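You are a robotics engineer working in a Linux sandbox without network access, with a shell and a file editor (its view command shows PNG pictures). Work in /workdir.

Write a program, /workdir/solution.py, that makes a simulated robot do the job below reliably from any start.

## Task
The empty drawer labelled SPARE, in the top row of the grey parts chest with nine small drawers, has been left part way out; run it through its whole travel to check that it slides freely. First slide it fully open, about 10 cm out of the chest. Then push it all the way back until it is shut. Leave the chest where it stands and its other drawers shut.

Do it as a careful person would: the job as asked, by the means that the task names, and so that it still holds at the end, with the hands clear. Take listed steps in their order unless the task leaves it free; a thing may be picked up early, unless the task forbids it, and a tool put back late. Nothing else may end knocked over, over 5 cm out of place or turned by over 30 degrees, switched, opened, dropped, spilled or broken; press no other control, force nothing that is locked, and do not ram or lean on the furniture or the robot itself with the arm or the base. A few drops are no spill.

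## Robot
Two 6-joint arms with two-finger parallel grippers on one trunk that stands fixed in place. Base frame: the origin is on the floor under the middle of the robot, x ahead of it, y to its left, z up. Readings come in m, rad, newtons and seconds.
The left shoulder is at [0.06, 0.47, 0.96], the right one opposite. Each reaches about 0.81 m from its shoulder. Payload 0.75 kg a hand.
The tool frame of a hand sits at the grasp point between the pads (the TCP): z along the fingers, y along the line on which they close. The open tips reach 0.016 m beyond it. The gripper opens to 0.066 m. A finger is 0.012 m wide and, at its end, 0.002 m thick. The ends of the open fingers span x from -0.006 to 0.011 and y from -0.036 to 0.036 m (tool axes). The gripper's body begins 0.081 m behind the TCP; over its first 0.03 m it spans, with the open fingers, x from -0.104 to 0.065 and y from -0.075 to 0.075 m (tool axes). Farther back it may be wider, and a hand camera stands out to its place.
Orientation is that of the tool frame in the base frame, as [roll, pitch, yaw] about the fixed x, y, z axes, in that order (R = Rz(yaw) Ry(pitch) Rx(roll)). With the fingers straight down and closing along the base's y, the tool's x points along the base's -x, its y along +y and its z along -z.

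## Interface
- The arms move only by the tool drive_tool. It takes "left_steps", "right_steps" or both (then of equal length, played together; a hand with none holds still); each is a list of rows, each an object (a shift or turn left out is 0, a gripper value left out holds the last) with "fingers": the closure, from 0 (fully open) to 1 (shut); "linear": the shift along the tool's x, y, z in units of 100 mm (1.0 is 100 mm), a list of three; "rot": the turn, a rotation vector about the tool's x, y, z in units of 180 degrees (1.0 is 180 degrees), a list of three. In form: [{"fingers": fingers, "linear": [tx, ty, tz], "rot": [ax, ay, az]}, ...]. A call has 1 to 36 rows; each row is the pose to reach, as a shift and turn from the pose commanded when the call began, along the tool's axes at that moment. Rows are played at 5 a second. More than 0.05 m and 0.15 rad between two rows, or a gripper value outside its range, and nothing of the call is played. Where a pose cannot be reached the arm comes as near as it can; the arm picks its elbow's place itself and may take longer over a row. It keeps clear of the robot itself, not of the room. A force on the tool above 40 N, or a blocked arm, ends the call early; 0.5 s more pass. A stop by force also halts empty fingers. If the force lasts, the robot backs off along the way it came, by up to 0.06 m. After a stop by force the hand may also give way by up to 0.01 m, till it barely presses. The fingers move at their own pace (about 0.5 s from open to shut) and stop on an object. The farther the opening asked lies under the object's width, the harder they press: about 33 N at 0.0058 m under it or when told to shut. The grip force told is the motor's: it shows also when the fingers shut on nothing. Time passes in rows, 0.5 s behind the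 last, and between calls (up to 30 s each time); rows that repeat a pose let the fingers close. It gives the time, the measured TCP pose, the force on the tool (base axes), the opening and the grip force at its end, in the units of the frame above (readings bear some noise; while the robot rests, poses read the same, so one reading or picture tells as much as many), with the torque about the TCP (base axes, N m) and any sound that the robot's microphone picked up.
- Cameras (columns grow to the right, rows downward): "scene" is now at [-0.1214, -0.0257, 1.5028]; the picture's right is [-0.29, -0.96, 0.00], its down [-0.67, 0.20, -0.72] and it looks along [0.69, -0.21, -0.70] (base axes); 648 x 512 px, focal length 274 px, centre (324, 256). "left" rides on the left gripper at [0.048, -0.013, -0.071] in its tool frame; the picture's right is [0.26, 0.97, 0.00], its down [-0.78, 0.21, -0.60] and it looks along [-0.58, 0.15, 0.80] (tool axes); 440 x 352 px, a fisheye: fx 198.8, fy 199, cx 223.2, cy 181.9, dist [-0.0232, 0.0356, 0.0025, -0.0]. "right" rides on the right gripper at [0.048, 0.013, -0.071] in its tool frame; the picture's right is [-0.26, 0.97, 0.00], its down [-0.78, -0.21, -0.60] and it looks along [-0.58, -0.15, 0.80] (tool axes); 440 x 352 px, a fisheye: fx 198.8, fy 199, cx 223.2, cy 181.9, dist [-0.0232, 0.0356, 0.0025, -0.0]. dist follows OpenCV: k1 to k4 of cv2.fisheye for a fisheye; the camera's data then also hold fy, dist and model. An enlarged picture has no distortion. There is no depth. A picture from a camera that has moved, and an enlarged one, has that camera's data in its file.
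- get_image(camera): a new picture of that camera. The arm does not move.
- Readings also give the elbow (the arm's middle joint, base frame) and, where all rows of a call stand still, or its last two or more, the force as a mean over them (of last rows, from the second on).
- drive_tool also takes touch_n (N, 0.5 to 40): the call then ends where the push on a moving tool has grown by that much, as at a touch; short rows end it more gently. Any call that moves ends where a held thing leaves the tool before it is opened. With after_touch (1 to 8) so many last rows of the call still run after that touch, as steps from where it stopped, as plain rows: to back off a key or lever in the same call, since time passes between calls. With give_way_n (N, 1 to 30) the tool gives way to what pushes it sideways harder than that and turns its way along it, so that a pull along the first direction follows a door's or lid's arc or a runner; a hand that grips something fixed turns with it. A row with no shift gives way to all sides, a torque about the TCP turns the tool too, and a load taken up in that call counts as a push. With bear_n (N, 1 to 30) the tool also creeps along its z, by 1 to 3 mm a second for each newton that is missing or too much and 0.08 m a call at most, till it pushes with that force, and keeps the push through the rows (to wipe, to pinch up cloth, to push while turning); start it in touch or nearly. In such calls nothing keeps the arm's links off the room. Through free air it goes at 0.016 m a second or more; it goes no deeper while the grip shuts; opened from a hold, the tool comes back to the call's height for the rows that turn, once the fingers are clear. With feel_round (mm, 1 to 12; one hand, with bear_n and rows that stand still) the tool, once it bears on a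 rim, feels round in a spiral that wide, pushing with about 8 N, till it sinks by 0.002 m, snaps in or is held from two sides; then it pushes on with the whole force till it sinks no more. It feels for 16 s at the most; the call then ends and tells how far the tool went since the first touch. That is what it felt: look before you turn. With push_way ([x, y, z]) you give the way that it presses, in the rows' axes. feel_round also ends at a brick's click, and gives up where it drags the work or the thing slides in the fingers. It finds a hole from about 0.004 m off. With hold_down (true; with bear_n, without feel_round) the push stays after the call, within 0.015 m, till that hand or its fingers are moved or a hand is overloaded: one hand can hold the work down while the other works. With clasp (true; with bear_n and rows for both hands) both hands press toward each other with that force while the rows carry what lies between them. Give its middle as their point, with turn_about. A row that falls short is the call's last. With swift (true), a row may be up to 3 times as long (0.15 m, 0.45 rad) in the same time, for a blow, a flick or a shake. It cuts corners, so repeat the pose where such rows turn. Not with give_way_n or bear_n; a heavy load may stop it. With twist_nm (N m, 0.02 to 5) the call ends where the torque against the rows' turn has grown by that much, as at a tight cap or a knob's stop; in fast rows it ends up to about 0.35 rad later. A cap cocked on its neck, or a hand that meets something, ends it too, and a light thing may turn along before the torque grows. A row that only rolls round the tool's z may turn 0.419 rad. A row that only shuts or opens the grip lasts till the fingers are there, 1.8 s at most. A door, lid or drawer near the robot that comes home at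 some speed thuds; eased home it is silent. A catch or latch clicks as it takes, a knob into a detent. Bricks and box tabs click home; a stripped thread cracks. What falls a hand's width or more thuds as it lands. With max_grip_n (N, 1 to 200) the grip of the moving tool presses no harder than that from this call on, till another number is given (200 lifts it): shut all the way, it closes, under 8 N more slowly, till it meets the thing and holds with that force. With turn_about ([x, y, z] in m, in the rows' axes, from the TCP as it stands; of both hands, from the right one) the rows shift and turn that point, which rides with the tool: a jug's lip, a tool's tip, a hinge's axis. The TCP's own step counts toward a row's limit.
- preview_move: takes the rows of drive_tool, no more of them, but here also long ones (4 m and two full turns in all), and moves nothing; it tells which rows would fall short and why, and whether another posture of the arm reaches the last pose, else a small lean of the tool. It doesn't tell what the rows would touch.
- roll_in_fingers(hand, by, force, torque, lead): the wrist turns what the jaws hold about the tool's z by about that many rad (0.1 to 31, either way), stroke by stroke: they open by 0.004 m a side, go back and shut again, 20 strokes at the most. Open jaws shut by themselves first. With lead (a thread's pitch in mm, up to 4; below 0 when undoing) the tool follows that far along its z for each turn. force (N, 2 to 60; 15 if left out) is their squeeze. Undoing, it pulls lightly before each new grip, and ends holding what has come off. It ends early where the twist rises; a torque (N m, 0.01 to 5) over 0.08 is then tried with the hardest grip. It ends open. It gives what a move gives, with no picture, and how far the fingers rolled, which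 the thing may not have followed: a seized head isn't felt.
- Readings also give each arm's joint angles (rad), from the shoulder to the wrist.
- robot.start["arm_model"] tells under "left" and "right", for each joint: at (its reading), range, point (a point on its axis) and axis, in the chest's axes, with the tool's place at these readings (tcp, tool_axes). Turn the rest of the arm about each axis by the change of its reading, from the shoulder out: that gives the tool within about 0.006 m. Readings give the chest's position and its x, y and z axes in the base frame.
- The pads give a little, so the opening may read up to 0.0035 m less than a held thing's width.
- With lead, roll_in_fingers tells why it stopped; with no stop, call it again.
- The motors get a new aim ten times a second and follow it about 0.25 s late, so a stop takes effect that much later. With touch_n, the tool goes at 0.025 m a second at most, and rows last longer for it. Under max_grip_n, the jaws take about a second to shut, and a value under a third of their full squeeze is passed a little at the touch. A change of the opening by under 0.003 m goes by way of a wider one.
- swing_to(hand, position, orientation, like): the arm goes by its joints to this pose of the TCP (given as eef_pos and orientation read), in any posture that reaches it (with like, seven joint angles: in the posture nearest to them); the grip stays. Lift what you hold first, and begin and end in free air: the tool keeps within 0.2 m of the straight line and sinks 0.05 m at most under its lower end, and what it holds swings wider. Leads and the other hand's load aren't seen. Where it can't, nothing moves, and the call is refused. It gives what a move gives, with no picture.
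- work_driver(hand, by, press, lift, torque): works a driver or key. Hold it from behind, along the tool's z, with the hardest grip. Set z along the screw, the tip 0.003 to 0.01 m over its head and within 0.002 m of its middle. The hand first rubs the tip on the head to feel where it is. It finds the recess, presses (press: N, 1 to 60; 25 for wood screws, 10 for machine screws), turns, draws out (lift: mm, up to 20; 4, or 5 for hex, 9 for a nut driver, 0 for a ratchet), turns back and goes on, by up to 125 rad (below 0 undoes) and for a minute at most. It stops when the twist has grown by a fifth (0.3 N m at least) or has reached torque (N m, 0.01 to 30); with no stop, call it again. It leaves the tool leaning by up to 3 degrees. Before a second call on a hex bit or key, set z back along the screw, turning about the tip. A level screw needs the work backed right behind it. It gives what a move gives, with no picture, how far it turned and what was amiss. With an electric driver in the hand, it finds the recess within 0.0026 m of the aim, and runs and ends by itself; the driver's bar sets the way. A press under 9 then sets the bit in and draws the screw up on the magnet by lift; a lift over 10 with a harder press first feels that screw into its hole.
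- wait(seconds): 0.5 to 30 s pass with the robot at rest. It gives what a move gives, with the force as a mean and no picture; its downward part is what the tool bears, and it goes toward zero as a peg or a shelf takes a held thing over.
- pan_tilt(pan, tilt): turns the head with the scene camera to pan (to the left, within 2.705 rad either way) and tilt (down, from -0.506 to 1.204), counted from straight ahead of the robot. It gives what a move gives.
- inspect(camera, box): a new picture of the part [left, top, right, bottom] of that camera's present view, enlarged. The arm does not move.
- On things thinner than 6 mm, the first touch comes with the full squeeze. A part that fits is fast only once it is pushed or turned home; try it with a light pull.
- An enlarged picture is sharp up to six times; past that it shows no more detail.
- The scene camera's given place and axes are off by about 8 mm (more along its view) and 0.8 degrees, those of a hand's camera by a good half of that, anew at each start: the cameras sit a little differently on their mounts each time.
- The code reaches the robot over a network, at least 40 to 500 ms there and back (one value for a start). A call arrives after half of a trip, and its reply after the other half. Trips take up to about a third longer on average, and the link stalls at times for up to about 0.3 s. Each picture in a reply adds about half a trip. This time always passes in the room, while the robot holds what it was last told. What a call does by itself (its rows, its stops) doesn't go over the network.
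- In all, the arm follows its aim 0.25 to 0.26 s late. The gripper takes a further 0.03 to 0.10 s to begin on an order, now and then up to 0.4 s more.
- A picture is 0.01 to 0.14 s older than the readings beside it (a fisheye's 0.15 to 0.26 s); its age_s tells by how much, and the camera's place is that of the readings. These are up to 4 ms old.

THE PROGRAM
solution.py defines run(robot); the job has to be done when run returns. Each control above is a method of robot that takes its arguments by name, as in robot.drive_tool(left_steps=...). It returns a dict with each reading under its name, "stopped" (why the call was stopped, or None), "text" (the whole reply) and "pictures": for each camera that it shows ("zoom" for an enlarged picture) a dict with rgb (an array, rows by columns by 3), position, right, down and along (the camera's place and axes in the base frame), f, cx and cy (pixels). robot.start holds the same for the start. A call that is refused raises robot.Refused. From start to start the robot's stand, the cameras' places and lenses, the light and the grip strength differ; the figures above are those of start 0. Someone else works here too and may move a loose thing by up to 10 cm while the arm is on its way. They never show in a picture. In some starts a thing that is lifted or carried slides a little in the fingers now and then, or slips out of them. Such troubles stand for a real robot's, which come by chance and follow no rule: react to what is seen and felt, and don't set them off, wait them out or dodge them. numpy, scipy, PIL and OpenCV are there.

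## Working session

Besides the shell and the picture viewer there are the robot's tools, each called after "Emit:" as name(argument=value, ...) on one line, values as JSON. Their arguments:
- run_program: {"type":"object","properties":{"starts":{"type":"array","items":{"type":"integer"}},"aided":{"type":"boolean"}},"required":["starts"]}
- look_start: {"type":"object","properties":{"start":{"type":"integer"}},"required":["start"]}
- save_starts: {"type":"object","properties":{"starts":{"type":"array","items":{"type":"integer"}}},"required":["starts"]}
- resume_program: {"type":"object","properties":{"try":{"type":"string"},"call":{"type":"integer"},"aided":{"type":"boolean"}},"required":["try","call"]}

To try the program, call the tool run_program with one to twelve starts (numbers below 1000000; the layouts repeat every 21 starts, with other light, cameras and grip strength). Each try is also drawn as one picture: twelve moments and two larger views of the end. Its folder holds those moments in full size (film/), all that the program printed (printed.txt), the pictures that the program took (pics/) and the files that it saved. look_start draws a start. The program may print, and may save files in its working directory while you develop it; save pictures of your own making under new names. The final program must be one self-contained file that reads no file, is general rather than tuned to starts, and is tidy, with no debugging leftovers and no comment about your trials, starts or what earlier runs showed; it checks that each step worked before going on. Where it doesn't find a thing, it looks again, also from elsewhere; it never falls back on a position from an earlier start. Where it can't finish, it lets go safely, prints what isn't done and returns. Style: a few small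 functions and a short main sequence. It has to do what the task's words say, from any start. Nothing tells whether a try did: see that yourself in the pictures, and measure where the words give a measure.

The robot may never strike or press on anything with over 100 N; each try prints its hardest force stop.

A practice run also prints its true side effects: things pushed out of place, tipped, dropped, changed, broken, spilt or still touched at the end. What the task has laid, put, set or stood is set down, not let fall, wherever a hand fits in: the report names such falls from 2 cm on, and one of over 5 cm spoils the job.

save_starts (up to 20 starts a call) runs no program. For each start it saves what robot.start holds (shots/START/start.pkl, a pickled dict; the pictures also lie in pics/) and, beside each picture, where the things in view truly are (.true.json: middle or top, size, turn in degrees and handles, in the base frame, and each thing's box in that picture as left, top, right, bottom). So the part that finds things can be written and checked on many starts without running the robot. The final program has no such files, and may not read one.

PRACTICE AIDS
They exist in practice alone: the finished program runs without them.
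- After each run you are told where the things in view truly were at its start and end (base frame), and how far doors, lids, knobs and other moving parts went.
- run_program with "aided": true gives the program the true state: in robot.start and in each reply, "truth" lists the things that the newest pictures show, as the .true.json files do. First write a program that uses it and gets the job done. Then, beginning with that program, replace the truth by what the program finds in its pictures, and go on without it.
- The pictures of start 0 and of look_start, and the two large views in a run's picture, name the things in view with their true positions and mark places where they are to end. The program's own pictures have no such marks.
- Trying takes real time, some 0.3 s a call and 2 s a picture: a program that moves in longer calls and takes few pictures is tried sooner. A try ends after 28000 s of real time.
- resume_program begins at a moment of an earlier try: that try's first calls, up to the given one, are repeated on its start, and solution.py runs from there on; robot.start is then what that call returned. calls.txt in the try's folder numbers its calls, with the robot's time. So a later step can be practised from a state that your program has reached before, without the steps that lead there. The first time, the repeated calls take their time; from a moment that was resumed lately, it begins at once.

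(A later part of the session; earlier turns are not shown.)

Emit:
run_program(starts=[3101,3202,3303,3404,3505,3606,3707,3808,3909,4010,4111,4212], aided=false)

```text
start 3101: the program ran to its end; ended at 81 s after 80 calls; force stops 0; side effects: none; picture: runs/014_start3101/film.png
truly, at the start (base frame, m): spare drawer middle [0.59, 0.045, 0.913], slid to 0.035 (shut 0.0, open 0.105); capacitors drawer middle [0.625, 0.235, 0.913], slid to 0.0 (shut 0.0, open 0.105); cells drawer middle [0.625, 0.14, 0.913], slid to 0.0 (shut 0.0, open 0.105); fuses drawer middle [0.625, 0.235, 0.857], slid to 0.0 (shut 0.0, open 0.105); resistors drawer middle [0.625, 0.14, 0.857], slid to 0.0 (shut 0.0, open 0.105); parts chest middle [0.63, 0.14, 0.866], turned -90.0 degrees; screws drawer middle [0.625, 0.235, 0.801], slid to 0.0 (shut 0.0, open 0.105); nuts drawer middle [0.625, 0.14, 0.801], slid to 0.0 (shut 0.0, open 0.105); diodes drawer middle [0.625, 0.045, 0.857], slid to 0.0 (shut 0.0, open 0.105); sleeves drawer middle [0.625, 0.045, 0.801], slid to -0.0 (shut 0.0, open 0.105)
truly, at the end (base frame, m): spare drawer middle [0.624, 0.044, 0.913], slid to -0.0 (shut 0.0, open 0.105); cells drawer middle [0.625, 0.14, 0.913], slid to 0.0 (shut 0.0, open 0.105); resistors drawer middle [0.625, 0.14, 0.857], slid to 0.0 (shut 0.0, open 0.105); capacitors drawer middle [0.625, 0.235, 0.913], slid to 0.0 (shut 0.0, open 0.105); diodes drawer middle [0.624, 0.044, 0.857], slid to 0.0 (shut 0.0, open 0.105); parts chest middle [0.63, 0.14, 0.866], turned -90.0 degrees; fuses drawer middle [0.625, 0.235, 0.857], slid to 0.0 (shut 0.0, open 0.105); nuts drawer middle [0.625, 0.14, 0.801], slid to 0.0 (shut 0.0, open 0.105); sleeves drawer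 middle [0.624, 0.044, 0.801], slid to 0.0 (shut 0.0, open 0.105); screws drawer middle [0.625, 0.235, 0.801], slid to 0.0 (shut 0.0, open 0.105)
truly, parts that move: spare drawer slides from 0 (shut) to 105 (open) mm: 35 at the start, -0 to 105 on the way, -0 at the end; capacitors drawer slides from 0 (shut) to 105 (open) mm: 0 at the start, 0 to 0 on the way, 0 at the end; cells drawer slides from 0 (shut) to 105 (open) mm: 0 at the start, 0 to 0 on the way, 0 at the end; fuses drawer slides from 0 (shut) to 105 (open) mm: 0 at the start, 0 to 0 on the way, 0 at the end; resistors drawer slides from 0 (shut) to 105 (open) mm: 0 at the start, 0 to 0 on the way, 0 at the end; screws drawer slides from 0 (shut) to 105 (open) mm: 0 at the start, 0 to 0 on the way, 0 at the end; nuts drawer slides from 0 (shut) to 105 (open) mm: 0 at the start, 0 to 0 on the way, 0 at the end; diodes drawer slides from 0 (shut) to 105 (open) mm: 0 at the start, 0 to 0 on the way, 0 at the end
The drawer is at its stop, 106 mm out.
Done: the drawer was slid fully open and is shut again.

start 3202: the program ran to its end; ended at 84 s after 78 calls; force stops 0; side effects: none; picture: runs/014_start3202/film.png
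truly, at the start (base frame, m): spare drawer middle [0.59, 0.045, 0.913], slid to 0.035 (shut 0.0, open 0.105); cells drawer middle [0.625, 0.14, 0.913], slid to 0.0 (shut 0.0, open 0.105); capacitors drawer middle [0.625, 0.235, 0.913], slid to 0.0 (shut 0.0, open 0.105); resistors drawer middle [0.625, 0.14, 0.857], slid to 0.0 (shut 0.0, open 0.105); parts chest middle [0.63, 0.14, 0.866], turned -90.0 degrees; fuses drawer middle [0.625, 0.235, 0.857], slid to 0.0 (shut 0.0, open 0.105); diodes drawer middle [0.625, 0.045, 0.857], slid to 0.0 (shut 0.0, open 0.105); nuts drawer middle [0.625, 0.14, 0.801], slid to 0.0 (shut 0.0, open 0.105); screws drawer middle [0.625, 0.235, 0.801], slid to 0.0 (shut 0.0, open 0.105); sleeves drawer middle [0.625, 0.045, 0.801], slid to -0.0 (shut 0.0, open 0.105)
truly, at the end (base frame, m): spare drawer middle [0.626, 0.044, 0.913], slid to -0.0 (shut 0.0, open 0.105); cells drawer middle [0.626, 0.139, 0.913], slid to 0.0 (shut 0.0, open 0.105); resistors drawer middle [0.626, 0.139, 0.857], slid to 0.0 (shut 0.0, open 0.105); diodes drawer middle [0.626, 0.044, 0.857], slid to 0.0 (shut 0.0, open 0.105); capacitors drawer middle [0.625, 0.234, 0.913], slid to 0.0 (shut 0.0, open 0.105); parts chest middle [0.63, 0.139, 0.866], turned -90.0 degrees; fuses drawer middle [0.625, 0.234, 0.857], slid to 0.0 (shut 0.0, open 0.105); nuts drawer middle [0.626, 0.139, 0.801], slid to 0.0 (shut 0.0, open 0.105); sleeves drawer middle [0.626, 0.044, 0.801], slid to 0.0 (shut 0.0, open 0.105); screws drawer middle [0.625, 0.234, 0.801], slid to 0.0 (shut 0.0, open 0.105)
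truly, parts that move: spare drawer slides from 0 (shut) to 105 (open) mm: 35 at the start, -0 to 105 on the way, -0 at the end; cells drawer slides from 0 (shut) to 105 (open) mm: 0 at the start, 0 to 0 on the way, 0 at the end; capacitors drawer slides from 0 (shut) to 105 (open) mm: 0 at the start, 0 to 0 on the way, 0 at the end; resistors drawer slides from 0 (shut) to 105 (open) mm: 0 at the start, 0 to 0 on the way, 0 at the end; fuses drawer slides from 0 (shut) to 105 (open) mm: 0 at the start, 0 to 0 on the way, 0 at the end; diodes drawer slides from 0 (shut) to 105 (open) mm: 0 at the start, 0 to 0 on the way, 0 at the end; nuts drawer slides from 0 (shut) to 105 (open) mm: 0 at the start, 0 to 0 on the way, 0 at the end; screws drawer slides from 0 (shut) to 105 (open) mm: 0 at the start, 0 to 0 on the way, 0 at the end
The drawer is at its stop, 104 mm out.
Done: the drawer was slid fully open and is shut again.

start 3303: the program ran to its end; ended at 80 s after 76 calls; force stops 0; side effects: none; picture: runs/014_start3303/film.png
truly, at the start (base frame, m): spare drawer middle [0.54, -0.005, 0.913], slid to 0.035 (shut 0.0, open 0.105); capacitors drawer middle [0.575, 0.185, 0.913], slid to 0.0 (shut 0.0, open 0.105); cells drawer middle [0.575, 0.09, 0.913], slid to 0.0 (shut 0.0, open 0.105); fuses drawer middle [0.575, 0.185, 0.857], slid to 0.0 (shut 0.0, open 0.105); resistors drawer middle [0.575, 0.09, 0.857], slid to 0.0 (shut 0.0, open 0.105); parts chest middle [0.58, 0.09, 0.866], turned -90.0 degrees; sleeves drawer middle [0.575, -0.005, 0.801], slid to -0.0 (shut 0.0, open 0.105); screws drawer middle [0.575, 0.185, 0.801], slid to 0.0 (shut 0.0, open 0.105); nuts drawer middle [0.575, 0.09, 0.801], slid to 0.0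 (shut 0.0, open 0.105)
truly, at the end (base frame, m): spare drawer middle [0.575, -0.006, 0.913], slid to -0.0 (shut 0.0, open 0.105); cells drawer middle [0.575, 0.089, 0.913], slid to 0.0 (shut 0.0, open 0.105); capacitors drawer middle [0.575, 0.184, 0.913], slid to 0.0 (shut 0.0, open 0.105); resistors drawer middle [0.575, 0.089, 0.857], slid to 0.0 (shut 0.0, open 0.105); parts chest middle [0.58, 0.089, 0.866], turned -90.0 degrees; fuses drawer middle [0.575, 0.184, 0.857], slid to 0.0 (shut 0.0, open 0.105); diodes drawer middle [0.575, -0.006, 0.857], slid to 0.0 (shut 0.0, open 0.105); nuts drawer middle [0.575, 0.089, 0.801], slid to 0.0 (shut 0.0, open 0.105); screws drawer middle [0.575, 0.184, 0.801], slid to 0.0 (shut 0.0, open 0.105); sleeves drawer middle [0.575, -0.006, 0.801], slid to 0.0 (shut 0.0, open 0.105)
truly, parts that move: spare drawer slides from 0 (shut) to 105 (open) mm: 35 at the start, -0 to 105 on the way, -0 at the end; capacitors drawer slides from 0 (shut) to 105 (open) mm: 0 at the start, 0 to 0 on the way, 0 at the end; cells drawer slides from 0 (shut) to 105 (open) mm: 0 at the start, 0 to 0 on the way, 0 at the end; fuses drawer slides from 0 (shut) to 105 (open) mm: 0 at the start, 0 to 0 on the way, 0 at the end; resistors drawer slides from 0 (shut) to 105 (open) mm: 0 at the start, 0 to 0 on the way, 0 at the end; sleeves drawer slides from 0 (shut) to 105 (open) mm: -0 at the start, -0 to -0 on the way, 0 at the end; screws drawer slides from 0 (shut) to 105 (open) mm: 0 at the start, 0 to 0 on the way, 0 at the end; nuts drawer slides from 0 (shut) to 105 (open) mm: 0 at the start, 0 to 0 on the way, 0 at the end
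The drawer is at its stop, 105 mm out.
Done: the drawer was slid fully open and is shut again.

start 3404: the program ran to its end; ended at 105 s after 78 calls; force stops 0; side effects: none; picture: runs/014_start3404/film.png
truly, at the start (base frame, m): spare drawer middle [0.59, -0.005, 0.913], slid to 0.035 (shut 0.0, open 0.105); diodes drawer middle [0.625, -0.005, 0.857], slid to 0.0 (shut 0.0, open 0.105); cells drawer middle [0.625, 0.09, 0.913], slid to 0.0 (shut 0.0, open 0.105); battery middle [0.634, 0.09, 0.907], turned -86.0 degrees; capacitors drawer middle [0.625, 0.185, 0.913], slid to 0.0 (shut 0.0, open 0.105); sleeves drawer middle [0.625, -0.005, 0.801], slid to -0.0 (shut 0.0, open 0.105); resistors drawer middle [0.625, 0.09, 0.857], slid to 0.0 (shut 0.0, open 0.105); parts chest middle [0.63, 0.09, 0.866], turned -90.0 degrees; fuses drawer middle [0.625, 0.185, 0.857], slid to 0.0 (shut 0.0, open 0.105); nuts drawer middle [0.625, 0.09, 0.801], slid to 0.0 (shut 0.0, open 0.105); screws drawer middle [0.625, 0.185, 0.801], slid to 0.0 (shut 0.0, open 0.105)
truly, at the end (base frame, m): spare drawer middle [0.627, -0.007, 0.913], slid to -0.0 (shut 0.0, open 0.105); cells drawer middle [0.626, 0.088, 0.913], slid to 0.0 (shut 0.0, open 0.105); battery middle [0.635, 0.088, 0.907], turned -85.0 degrees; capacitors drawer middle [0.625, 0.184, 0.913], slid to 0.0 (shut 0.0, open 0.105); resistors drawer middle [0.626, 0.088, 0.857], slid to 0.0 (shut 0.0, open 0.105); parts chest middle [0.631, 0.088, 0.866], turned -89.0 degrees; fuses drawer middle [0.625, 0.184, 0.857], slid to 0.0 (shut 0.0, open 0.105); diodes drawer middle [0.627, -0.007, 0.857], slid to 0.0 (shut 0.0, open 0.105); nuts drawer middle [0.626, 0.088,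 0.801], slid to 0.0 (shut 0.0, open 0.105); screws drawer middle [0.625, 0.184, 0.801], slid to 0.0 (shut 0.0, open 0.105); sleeves drawer middle [0.627, -0.007, 0.801], slid to 0.0 (shut 0.0, open 0.105)
truly, parts that move: spare drawer slides from 0 (shut) to 105 (open) mm: 35 at the start, -0 to 105 on the way, -0 at the end; diodes drawer slides from 0 (shut) to 105 (open) mm: 0 at the start, 0 to 0 on the way, 0 at the end; cells drawer slides from 0 (shut) to 105 (open) mm: 0 at the start, 0 to 0 on the way, 0 at the end; capacitors drawer slides from 0 (shut) to 105 (open) mm: 0 at the start, 0 to 0 on the way, 0 at the end; sleeves drawer slides from 0 (shut) to 105 (open) mm: -0 at the start, -0 to -0 on the way, 0 at the end; resistors drawer slides from 0 (shut) to 105 (open) mm: 0 at the start, 0 to 0 on the way, 0 at the end; fuses drawer slides from 0 (shut) to 105 (open) mm: 0 at the start, 0 to 0 on the way, 0 at the end; nuts drawer slides from 0 (shut) to 105 (open) mm: 0 at the start, 0 to 0 on the way, 0 at the end
The drawer is at its stop, 105 mm out.
Done: the drawer was slid fully open and is shut again.

start 3505: the program ran to its end; ended at 105 s after 78 calls; force stops 0; side effects: none; picture: runs/014_start3505/film.png
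truly, at the start (base frame, m): spare drawer middle [0.59, -0.005, 0.913], slid to 0.035 (shut 0.0, open 0.105); capacitors drawer middle [0.625, 0.185, 0.913], slid to 0.0 (shut 0.0, open 0.105); cells drawer middle [0.625, 0.09, 0.913], slid to 0.0 (shut 0.0, open 0.105); fuses drawer middle [0.625, 0.185, 0.857], slid to 0.0 (shut 0.0, open 0.105); resistors drawer middle [0.625, 0.09, 0.857], slid to 0.0 (shut 0.0, open 0.105); parts chest middle [0.63, 0.09, 0.866], turned -90.0 degrees; screws drawer middle [0.625, 0.185, 0.801], slid to 0.0 (shut 0.0, open 0.105); nuts drawer middle [0.625, 0.09, 0.801], slid to 0.0 (shut 0.0, open 0.105); diodes drawer middle [0.625, -0.005, 0.857], slid to 0.0 (shut 0.0, open 0.105); sleeves drawer middle [0.625, -0.005, 0.801], slid to -0.0 (shut 0.0, open 0.105); right bench drawer middle [0.631, 0.125, 0.666], slid to 0.0 (shut 0.0, open 0.3)
truly, at the end (base frame, m): spare drawer middle [0.626, -0.006, 0.913], slid to -0.0 (shut 0.0, open 0.105); cells drawer middle [0.625, 0.089, 0.913], slid to 0.0 (shut 0.0, open 0.105); capacitors drawer middle [0.625, 0.184, 0.913], slid to 0.0 (shut 0.0, open 0.105); resistors drawer middle [0.625, 0.089, 0.857], slid to 0.0 (shut 0.0, open 0.105); fuses drawer middle [0.625, 0.184, 0.857], slid to 0.0 (shut 0.0, open 0.105); parts chest middle [0.63, 0.089, 0.866], turned -90.0 degrees; diodes drawer middle [0.626, -0.006, 0.857], slid to 0.0 (shut 0.0, open 0.105); nuts drawer middle [0.625, 0.089, 0.801], slid to 0.0 (shut 0.0, open 0.105); screws drawer middle [0.625, 0.184, 0.801], slid to 0.0 (shut 0.0, open 0.105); sleeves drawer middle [0.626, -0.006, 0.801], slid to 0.0 (shut 0.0, open 0.105)
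truly, parts that move: spare drawer slides from 0 (shut) to 105 (open) mm: 35 at the start, -0 to 105 on the way, -0 at the end; capacitors drawer slides from 0 (shut) to 105 (open) mm: 0 at the start, 0 to 0 on the way, 0 at the end; cells drawer slides from 0 (shut) to 105 (open) mm: 0 at the start, 0 to 0 on the way, 0 at the end; fuses drawer slides from 0 (shut) to 105 (open) mm: 0 at the start, 0 to 0 on the way, 0 at the end; resistors drawer slides from 0 (shut) to 105 (open) mm: 0 at the start, 0 to 0 on the way, 0 at the end; screws drawer slides from 0 (shut) to 105 (open) mm: 0 at the start, 0 to 0 on the way, 0 at the end; nuts drawer slides from 0 (shut) to 105 (open) mm: 0 at the start, 0 to 0 on the way, 0 at the end; diodes drawer slides from 0 (shut) to 105 (open) mm: 0 at the start, 0 to 0 on the way, 0 at the end
The drawer is at its stop, 105 mm out.
Done: the drawer was slid fully open and is shut again.

start 3606: the program ran to its end; ended at 97 s after 78 calls; force stops 0; side effects: none; picture: runs/014_start3606/film.png
truly, at the start (base frame, m): spare drawer middle [0.59, -0.005, 0.913], slid to 0.035 (shut 0.0, open 0.105); capacitors drawer middle [0.625, 0.185, 0.913], slid to 0.0 (shut 0.0, open 0.105); cells drawer middle [0.625, 0.09, 0.913], slid to 0.0 (shut 0.0, open 0.105); fuses drawer middle [0.625, 0.185, 0.857], slid to 0.0 (shut 0.0, open 0.105); resistors drawer middle [0.625, 0.09, 0.857], slid to 0.0 (shut 0.0, open 0.105); parts chest middle [0.63, 0.09, 0.866], turned -90.0 degrees; diodes drawer middle [0.625, -0.005, 0.857], slid to 0.0 (shut 0.0, open 0.105); screws drawer middle [0.625, 0.185, 0.801], slid to 0.0 (shut 0.0, open 0.105); nuts drawer middle [0.625, 0.09, 0.801], slid to 0.0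 (shut 0.0, open 0.105); sleeves drawer middle [0.625, -0.005, 0.801], slid to -0.0 (shut 0.0, open 0.105)
truly, at the end (base frame, m): spare drawer middle [0.626, -0.006, 0.913], slid to -0.0 (shut 0.0, open 0.105); cells drawer middle [0.625, 0.089, 0.913], slid to 0.0 (shut 0.0, open 0.105); capacitors drawer middle [0.625, 0.184, 0.913], slid to 0.0 (shut 0.0, open 0.105); resistors drawer middle [0.625, 0.089, 0.857], slid to 0.0 (shut 0.0, open 0.105); fuses drawer middle [0.625, 0.184, 0.857], slid to 0.0 (shut 0.0, open 0.105); parts chest middle [0.63, 0.089, 0.866], turned -90.0 degrees; diodes drawer middle [0.626, -0.006, 0.857], slid to 0.0 (shut 0.0, open 0.105); nuts drawer middle [0.625, 0.089, 0.801], slid to 0.0 (shut 0.0, open 0.105); screws drawer middle [0.625, 0.184, 0.801], slid to 0.0 (shut 0.0, open 0.105); sleeves drawer middle [0.626, -0.006, 0.801], slid to 0.0 (shut 0.0, open 0.105)
truly, parts that move: spare drawer slides from 0 (shut) to 105 (open) mm: 35 at the start, -0 to 105 on the way, -0 at the end; capacitors drawer slides from 0 (shut) to 105 (open) mm: 0 at the start, 0 to 0 on the way, 0 at the end; cells drawer slides from 0 (shut) to 105 (open) mm: 0 at the start, 0 to 0 on the way, 0 at the end; fuses drawer slides from 0 (shut) to 105 (open) mm: 0 at the start, 0 to 0 on the way, 0 at the end; resistors drawer slides from 0 (shut) to 105 (open) mm: 0 at the start, 0 to 0 on the way, 0 at the end; diodes drawer slides from 0 (shut) to 105 (open) mm: 0 at the start, 0 to 0 on the way, 0 at the end; screws drawer slides from 0 (shut) to 105 (open) mm: 0 at the start, 0 to 0 on the way, 0 at the end; nuts drawer slides from 0 (shut) to 105 (open) mm: 0 at the start, 0 to 0 on the way, 0 at the end
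The drawer is at its stop, 105 mm out.
Done: the drawer was slid fully open and is shut again.

start 3707: the program ran to its end; ended at 108 s after 76 calls; force stops 0; side effects: none; picture: runs/014_start3707/film.png
truly, at the start (base frame, m): spare drawer middle [0.59, -0.005, 0.913], slid to 0.035 (shut 0.0, open 0.105); cells drawer middle [0.625, 0.09, 0.913], slid to 0.0 (shut 0.0, open 0.105); capacitors drawer middle [0.625, 0.185, 0.913], slid to 0.0 (shut 0.0, open 0.105); resistors drawer middle [0.625, 0.09, 0.857], slid to 0.0 (shut 0.0, open 0.105); parts chest middle [0.63, 0.09, 0.866], turned -90.0 degrees; diodes drawer middle [0.625, -0.005, 0.857], slid to 0.0 (shut 0.0, open 0.105); fuses drawer middle [0.625, 0.185, 0.857], slid to 0.0 (shut 0.0, open 0.105); nuts drawer middle [0.625, 0.09, 0.801], slid to 0.0 (shut 0.0, open 0.105); sleeves drawer middle [0.625, -0.005, 0.801], slid to -0.0 (shut 0.0, open 0.105); screws drawer middle [0.625, 0.185, 0.801], slid to 0.0 (shut 0.0, open 0.105)
truly, at the end (base frame, m): spare drawer middle [0.625, -0.006, 0.913], slid to -0.0 (shut 0.0, open 0.105); cells drawer middle [0.625, 0.09, 0.913], slid to 0.0 (shut 0.0, open 0.105); capacitors drawer middle [0.625, 0.185, 0.913], slid to 0.0 (shut 0.0, open 0.105); resistors drawer middle [0.625, 0.09, 0.857], slid to 0.0 (shut 0.0, open 0.105); parts chest middle [0.63, 0.09, 0.866], turned -90.0 degrees; fuses drawer middle [0.625, 0.185, 0.857], slid to 0.0 (shut 0.0, open 0.105); diodes drawer middle [0.625, -0.006, 0.857], slid to 0.0 (shut 0.0, open 0.105); nuts drawer middle [0.625, 0.09, 0.801], slid to 0.0 (shut 0.0, open 0.105); screws drawer middle [0.625, 0.185, 0.801], slid to 0.0 (shut 0.0, open 0.105);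 sleeves drawer middle [0.625, -0.006, 0.801], slid to 0.0 (shut 0.0, open 0.105)
truly, parts that move: spare drawer slides from 0 (shut) to 105 (open) mm: 35 at the start, -0 to 105 on the way, -0 at the end; cells drawer slides from 0 (shut) to 105 (open) mm: 0 at the start, 0 to 0 on the way, 0 at the end; capacitors drawer slides from 0 (shut) to 105 (open) mm: 0 at the start, 0 to 0 on the way, 0 at the end; resistors drawer slides from 0 (shut) to 105 (open) mm: 0 at the start, 0 to 0 on the way, 0 at the end; diodes drawer slides from 0 (shut) to 105 (open) mm: 0 at the start, 0 to 0 on the way, 0 at the end; fuses drawer slides from 0 (shut) to 105 (open) mm: 0 at the start, 0 to 0 on the way, 0 at the end; nuts drawer slides from 0 (shut) to 105 (open) mm: 0 at the start, 0 to 0 on the way, 0 at the end; sleeves drawer slides from 0 (shut) to 105 (open) mm: -0 at the start, -0 to -0 on the way, 0 at the end
The drawer is at its stop, 105 mm out.
Done: the drawer was slid fully open and is shut again.

start 3808: the program ran to its end; ended at 88 s after 82 calls; force stops 0; side effects: none; picture: runs/014_start3808/film.png
truly, at the start (base frame, m): spare drawer middle [0.59, 0.045, 0.913], slid to 0.035 (shut 0.0, open 0.105); cells drawer middle [0.625, 0.14, 0.913], slid to 0.0 (shut 0.0, open 0.105); capacitors drawer middle [0.625, 0.235, 0.913], slid to 0.0 (shut 0.0, open 0.105); resistors drawer middle [0.625, 0.14, 0.857], slid to 0.0 (shut 0.0, open 0.105); fuses drawer middle [0.625, 0.235, 0.857], slid to 0.0 (shut 0.0, open 0.105); parts chest middle [0.63, 0.14, 0.866], turned -90.0 degrees; diodes drawer middle [0.625, 0.045, 0.857], slid to 0.0 (shut 0.0, open 0.105); nuts drawer middle [0.625, 0.14, 0.801], slid to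 0.0 (shut 0.0, open 0.105); screws drawer middle [0.625, 0.235, 0.801], slid to 0.0 (shut 0.0, open 0.105); sleeves drawer middle [0.625, 0.045, 0.801], slid to -0.0 (shut 0.0, open 0.105)
truly, at the end (base frame, m): spare drawer middle [0.625, 0.044, 0.913], slid to -0.0 (shut 0.0, open 0.105); cells drawer middle [0.625, 0.139, 0.913], slid to 0.0 (shut 0.0, open 0.105); resistors drawer middle [0.625, 0.139, 0.857], slid to 0.0 (shut 0.0, open 0.105); diodes drawer middle [0.625, 0.044, 0.857], slid to 0.0 (shut 0.0, open 0.105); capacitors drawer middle [0.625, 0.235, 0.913], slid to 0.0 (shut 0.0, open 0.105); parts chest middle [0.63, 0.139, 0.866], turned -90.0 degrees; fuses drawer middle [0.625, 0.235, 0.857], slid to 0.0 (shut 0.0, open 0.105); nuts drawer middle [0.625, 0.139, 0.801], slid to 0.0 (shut 0.0, open 0.105); sleeves drawer middle [0.625, 0.044, 0.801], slid to 0.0 (shut 0.0, open 0.105); screws drawer middle [0.625, 0.235, 0.801], slid to 0.0 (shut 0.0, open 0.105)
truly, parts that move: spare drawer slides from 0 (shut) to 105 (open) mm: 35 at the start, -0 to 105 on the way, -0 at the end; cells drawer slides from 0 (shut) to 105 (open) mm: 0 at the start, 0 to 0 on the way, 0 at the end; capacitors drawer slides from 0 (shut) to 105 (open) mm: 0 at the start, 0 to 0 on the way, 0 at the end; resistors drawer slides from 0 (shut) to 105 (open) mm: 0 at the start, 0 to 0 on the way, 0 at the end; fuses drawer slides from 0 (shut) to 105 (open) mm: 0 at the start, 0 to 0 on the way, 0 at the end; diodes drawer slides from 0 (shut) to 105 (open) mm: 0 at the start, 0 to 0 on the way, 0 at the end; nuts drawer slides from 0 (shut) to 105 (open) mm: 0 at the start, 0 to 0 on the way, 0 at the end; screws drawer slides from 0 (shut) to 105 (open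) mm: 0 at the start, 0 to 0 on the way, 0 at the end
The drawer is at its stop, 103 mm out.
Done: the drawer was slid fully open and is shut again.

start 3909: the program ran to its end; ended at 78 s after 78 calls; force stops 0; side effects: none; picture: runs/014_start3909/film.png
truly, at the start (base frame, m): spare drawer middle [0.54, -0.005, 0.913], slid to 0.035 (shut 0.0, open 0.105); cells drawer middle [0.575, 0.09, 0.913], slid to 0.0 (shut 0.0, open 0.105); capacitors drawer middle [0.575, 0.185, 0.913], slid to 0.0 (shut 0.0, open 0.105); resistors drawer middle [0.575, 0.09, 0.857], slid to 0.0 (shut 0.0, open 0.105); parts chest middle [0.58, 0.09, 0.866], turned -90.0 degrees; fuses drawer middle [0.575, 0.185, 0.857], slid to 0.0 (shut 0.0, open 0.105); diodes drawer middle [0.575, -0.005, 0.857], slid to 0.0 (shut 0.0, open 0.105); nuts drawer middle [0.575, 0.09, 0.801], slid to 0.0 (shut 0.0, open 0.105); screws drawer middle [0.575, 0.185, 0.801], slid to 0.0 (shut 0.0, open 0.105); sleeves drawer middle [0.575, -0.005, 0.801], slid to -0.0 (shut 0.0, open 0.105)
truly, at the end (base frame, m): spare drawer middle [0.576, -0.006, 0.913], slid to -0.0 (shut 0.0, open 0.105); cells drawer middle [0.576, 0.089, 0.913], slid to 0.0 (shut 0.0, open 0.105); capacitors drawer middle [0.575, 0.184, 0.913], slid to 0.0 (shut 0.0, open 0.105); resistors drawer middle [0.576, 0.089, 0.857], slid to 0.0 (shut 0.0, open 0.105); fuses drawer middle [0.575, 0.184, 0.857], slid to 0.0 (shut 0.0, open 0.105); parts chest middle [0.581, 0.089, 0.866], turned -90.0 degrees; diodes drawer middle [0.576, -0.006, 0.857], slid to 0.0 (shut 0.0, open 0.105); nuts drawer middle [0.576, 0.089, 0.801], slid to 0.0 (shut 0.0, open 0.105); screws drawer middle [0.575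, 0.184, 0.801], slid to 0.0 (shut 0.0, open 0.105); sleeves drawer middle [0.576, -0.006, 0.801], slid to 0.0 (shut 0.0, open 0.105)
truly, parts that move: spare drawer slides from 0 (shut) to 105 (open) mm: 35 at the start, -0 to 105 on the way, -0 at the end; cells drawer slides from 0 (shut) to 105 (open) mm: 0 at the start, 0 to 0 on the way, 0 at the end; capacitors drawer slides from 0 (shut) to 105 (open) mm: 0 at the start, 0 to 0 on the way, 0 at the end; resistors drawer slides from 0 (shut) to 105 (open) mm: 0 at the start, 0 to 0 on the way, 0 at the end; fuses drawer slides from 0 (shut) to 105 (open) mm: 0 at the start, 0 to 0 on the way, 0 at the end; diodes drawer slides from 0 (shut) to 105 (open) mm: 0 at the start, 0 to 0 on the way, 0 at the end; nuts drawer slides from 0 (shut) to 105 (open) mm: 0 at the start, 0 to 0 on the way, 0 at the end; screws drawer slides from 0 (shut) to 105 (open) mm: 0 at the start, 0 to 0 on the way, 0 at the end
The drawer is at its stop, 105 mm out.
Done: the drawer was slid fully open and is shut again.

start 4010: the program ran to its end; ended at 111 s after 80 calls; force stops 0; side effects: none; picture: runs/014_start4010/film.png
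truly, at the start (base frame, m): spare drawer middle [0.59, -0.005, 0.913], slid to 0.035 (shut 0.0, open 0.105); capacitors drawer middle [0.625, 0.185, 0.913], slid to 0.0 (shut 0.0, open 0.105); cells drawer middle [0.625, 0.09, 0.913], slid to 0.0 (shut 0.0, open 0.105); fuses drawer middle [0.625, 0.185, 0.857], slid to 0.0 (shut 0.0, open 0.105); resistors drawer middle [0.625, 0.09, 0.857], slid to 0.0 (shut 0.0, open 0.105); parts chest middle [0.63, 0.09, 0.866], turned -90.0 degrees; screws drawer middle [0.625, 0.185, 0.801], slid to 0.0 (shut 0.0, open 0.105); diodes drawer middle [0.625, -0.005, 0.857], slid to 0.0 (shut 0.0, open 0.105); nuts drawer middle [0.625, 0.09, 0.801], slid to 0.0 (shut 0.0, open 0.105); sleeves drawer middle [0.625, -0.005, 0.801], slid to -0.0 (shut 0.0, open 0.105)
truly, at the end (base frame, m): spare drawer middle [0.625, -0.006, 0.913], slid to -0.0 (shut 0.0, open 0.105); cells drawer middle [0.625, 0.09, 0.913], slid to 0.0 (shut 0.0, open 0.105); capacitors drawer middle [0.625, 0.185, 0.913], slid to 0.0 (shut 0.0, open 0.105); resistors drawer middle [0.625, 0.09, 0.857], slid to 0.0 (shut 0.0, open 0.105); fuses drawer middle [0.625, 0.185, 0.857], slid to 0.0 (shut 0.0, open 0.105); parts chest middle [0.63, 0.09, 0.866], turned -90.0 degrees; diodes drawer middle [0.625, -0.006, 0.857], slid to 0.0 (shut 0.0, open 0.105); nuts drawer middle [0.625, 0.09, 0.801], slid to 0.0 (shut 0.0, open 0.105); screws drawer middle [0.625, 0.185, 0.801], slid to 0.0 (shut 0.0, open 0.105); sleeves drawer middle [0.625, -0.006, 0.801], slid to 0.0 (shut 0.0, open 0.105)
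truly, parts that move: spare drawer slides from 0 (shut) to 105 (open) mm: 35 at the start, -0 to 105 on the way, -0 at the end; capacitors drawer slides from 0 (shut) to 105 (open) mm: 0 at the start, 0 to 0 on the way, 0 at the end; cells drawer slides from 0 (shut) to 105 (open) mm: 0 at the start, 0 to 0 on the way, 0 at the end; fuses drawer slides from 0 (shut) to 105 (open) mm: 0 at the start, 0 to 0 on the way, 0 at the end; resistors drawer slides from 0 (shut) to 105 (open) mm: 0 at the start, 0 to 0 on the way, 0 at the end; screws drawer slides from 0 (shut) to 105 (open) mm: 0 at the start, 0 to 0 on the way, 0 at the end; diodes drawer slides from 0 (shut) to 105 (open) mm: 0 at the start, 0 to 0 on the way, 0 at the end; nuts drawer slides from 0 (shut) to 105 (open) mm: 0 at the start, 0 to 0 on the way, 0 at the end
The drawer is at its stop, 105 mm out.
Done: the drawer was slid fully open and is shut again.

start 4111: the program ran to its end; ended at 75 s after 76 calls; force stops 0; side effects: none; picture: runs/014_start4111/film.png
truly, at the start (base frame, m): spare drawer middle [0.59, 0.045, 0.913], slid to 0.035 (shut 0.0, open 0.105); cells drawer middle [0.625, 0.14, 0.913], slid to 0.0 (shut 0.0, open 0.105); diodes drawer middle [0.625, 0.045, 0.857], slid to 0.0 (shut 0.0, open 0.105); capacitors drawer middle [0.625, 0.235, 0.913], slid to 0.0 (shut 0.0, open 0.105); sleeves drawer middle [0.625, 0.045, 0.801], slid to -0.0 (shut 0.0, open 0.105); resistors drawer middle [0.625, 0.14, 0.857], slid to 0.0 (shut 0.0, open 0.105); fuses drawer middle [0.625, 0.235, 0.857], slid to 0.0 (shut 0.0, open 0.105); parts chest middle [0.63, 0.14, 0.866], turned -90.0 degrees; nuts drawer middle [0.625, 0.14, 0.801], slid to 0.0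 (shut 0.0, open 0.105); screws drawer middle [0.625, 0.235, 0.801], slid to 0.0 (shut 0.0, open 0.105)
truly, at the end (base frame, m): spare drawer middle [0.625, 0.044, 0.913], slid to -0.0 (shut 0.0, open 0.105); cells drawer middle [0.625, 0.139, 0.913], slid to 0.0 (shut 0.0, open 0.105); resistors drawer middle [0.625, 0.139, 0.857], slid to 0.0 (shut 0.0, open 0.105); diodes drawer middle [0.625, 0.044, 0.857], slid to 0.0 (shut 0.0, open 0.105); capacitors drawer middle [0.625, 0.235, 0.913], slid to 0.0 (shut 0.0, open 0.105); parts chest middle [0.63, 0.139, 0.866], turned -90.0 degrees; fuses drawer middle [0.625, 0.235, 0.857], slid to 0.0 (shut 0.0, open 0.105); nuts drawer middle [0.625, 0.139, 0.801], slid to 0.0 (shut 0.0, open 0.105); sleeves drawer middle [0.625, 0.044, 0.801], slid to 0.0 (shut 0.0, open 0.105); screws drawer middle [0.625, 0.235, 0.801], slid to 0.0 (shut 0.0, open 0.105)
truly, parts that move: spare drawer slides from 0 (shut) to 105 (open) mm: 35 at the start, -0 to 105 on the way, -0 at the end; cells drawer slides from 0 (shut) to 105 (open) mm: 0 at the start, 0 to 0 on the way, 0 at the end; diodes drawer slides from 0 (shut) to 105 (open) mm: 0 at the start, 0 to 0 on the way, 0 at the end; capacitors drawer slides from 0 (shut) to 105 (open) mm: 0 at the start, 0 to 0 on the way, 0 at the end; sleeves drawer slides from 0 (shut) to 105 (open) mm: -0 at the start, -0 to -0 on the way, 0 at the end; resistors drawer slides from 0 (shut) to 105 (open) mm: 0 at the start, 0 to 0 on the way, 0 at the end; fuses drawer slides from 0 (shut) to 105 (open) mm: 0 at the start, 0 to 0 on the way, 0 at the end; nuts drawer slides from 0 (shut) to 105 (open) mm: 0 at the start, 0 to 0 on the way, 0 at the end
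The drawer is at its stop, 105 mm out.
Done: the drawer was slid fully open and is shut again.

start 4212: the program ran to its end; ended at 79 s after 82 calls; force stops 0; side effects: none; picture: runs/014_start4212/film.png
truly, at the start (base frame, m): spare drawer middle [0.59, 0.045, 0.913], slid to 0.035 (shut 0.0, open 0.105); cells drawer middle [0.625, 0.14, 0.913], slid to 0.0 (shut 0.0, open 0.105); capacitors drawer middle [0.625, 0.235, 0.913], slid to 0.0 (shut 0.0, open 0.105); resistors drawer middle [0.625, 0.14, 0.857], slid to 0.0 (shut 0.0, open 0.105); parts chest middle [0.63, 0.14, 0.866], turned -90.0 degrees; fuses drawer middle [0.625, 0.235, 0.857], slid to 0.0 (shut 0.0, open 0.105); diodes drawer middle [0.625, 0.045, 0.857], slid to 0.0 (shut 0.0, open 0.105); nuts drawer middle [0.625, 0.14, 0.801], slid to 0.0 (shut 0.0, open 0.105); screws drawer middle [0.625, 0.235, 0.801], slid to 0.0 (shut 0.0, open 0.105); sleeves drawer middle [0.625, 0.045, 0.801], slid to -0.0 (shut 0.0, open 0.105)
truly, at the end (base frame, m): spare drawer middle [0.626, 0.043, 0.913], slid to -0.0 (shut 0.0, open 0.105); cells drawer middle [0.625, 0.138, 0.913], slid to 0.0 (shut 0.0, open 0.105); resistors drawer middle [0.625, 0.138, 0.857], slid to 0.0 (shut 0.0, open 0.105); capacitors drawer middle [0.624, 0.233, 0.913], slid to 0.0 (shut 0.0, open 0.105); diodes drawer middle [0.626, 0.043, 0.857], slid to 0.0 (shut 0.0, open 0.105); parts chest middle [0.63, 0.138, 0.866], turned -89.0 degrees; fuses drawer middle [0.624, 0.233, 0.857], slid to 0.0 (shut 0.0, open 0.105); nuts drawer middle [0.625, 0.138, 0.801], slid to 0.0 (shut 0.0, open 0.105); sleeves drawer middle [0.626, 0.043, 0.801], slid to 0.0 (shut 0.0, open 0.105); screws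 drawer middle [0.624, 0.233, 0.801], slid to 0.0 (shut 0.0, open 0.105)
truly, parts that move: spare drawer slides from 0 (shut) to 105 (open) mm: 35 at the start, -0 to 105 on the way, -0 at the end; cells drawer slides from 0 (shut) to 105 (open) mm: 0 at the start, 0 to 0 on the way, 0 at the end; capacitors drawer slides from 0 (shut) to 105 (open) mm: 0 at the start, 0 to 0 on the way, 0 at the end; resistors drawer slides from 0 (shut) to 105 (open) mm: 0 at the start, 0 to 0 on the way, 0 at the end; fuses drawer slides from 0 (shut) to 105 (open) mm: 0 at the start, 0 to 0 on the way, 0 at the end; diodes drawer slides from 0 (shut) to 105 (open) mm: 0 at the start, 0 to 0 on the way, 0 at the end; nuts drawer slides from 0 (shut) to 105 (open) mm: 0 at the start, 0 to 0 on the way, 0 at the end; screws drawer slides from 0 (shut) to 105 (open) mm: 0 at the start, 0 to 0 on the way, 0 at the end
The drawer is at its stop, 105 mm out.
Done: the drawer was slid fully open and is shut again.
```

View /workdir/runs/014_start3404/film.png

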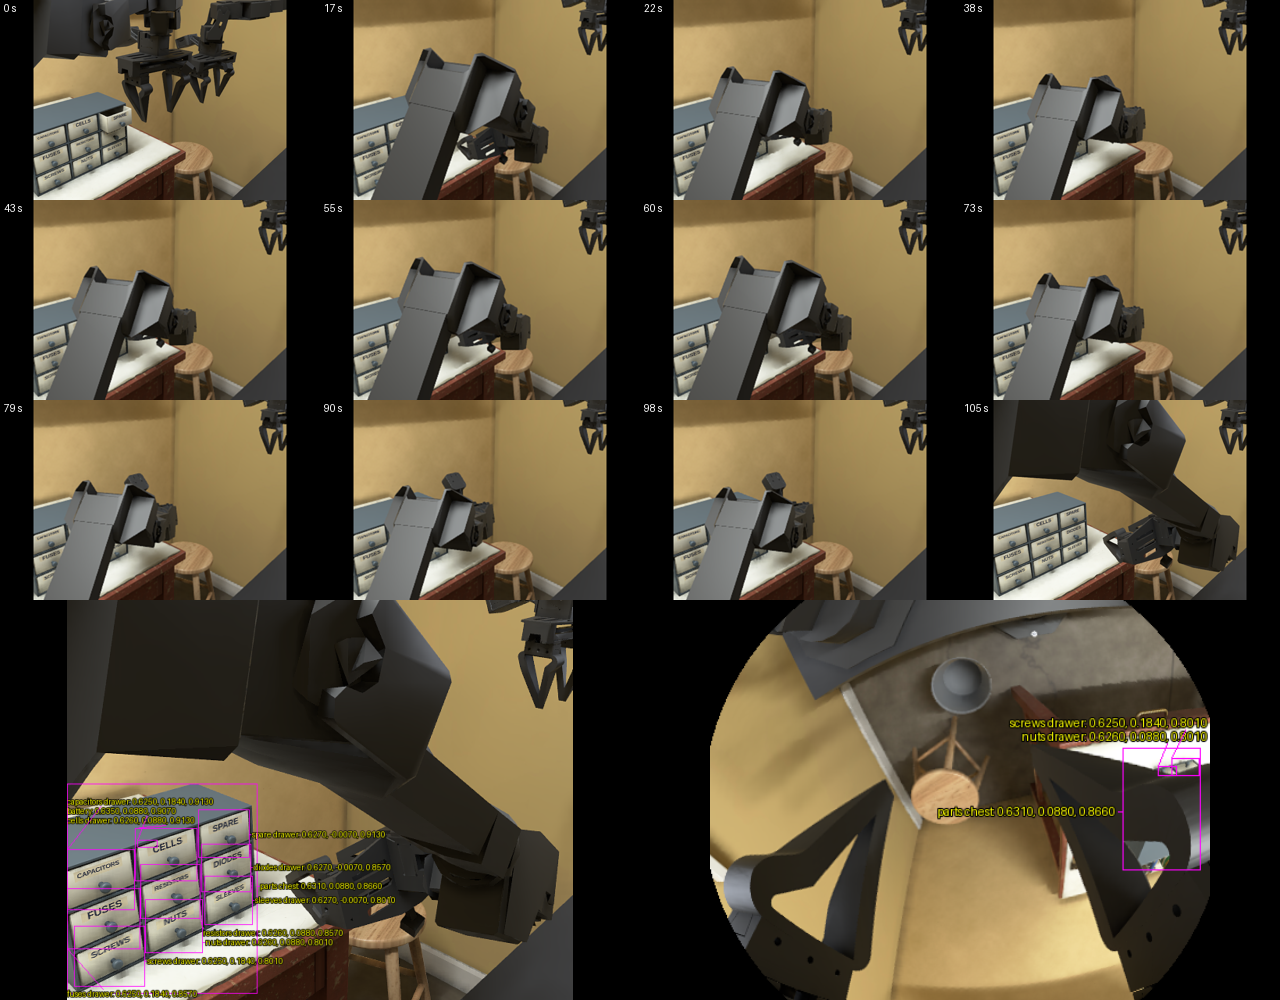

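```bash
cd /workdir && grep -L "^Done" runs/013_*/printed.txt runs/014_*/printed.txt; grep -H -E "Setback|Looking|Not done" runs/011_*/printed.txt runs/013_*/printed.txt runs/014_*/printed.txt; ls -d runs/013_* runs/014_* | wc -l; cmp solution.py dev/sol_v3.py && echo unchanged
```

```text
24
unchanged
```

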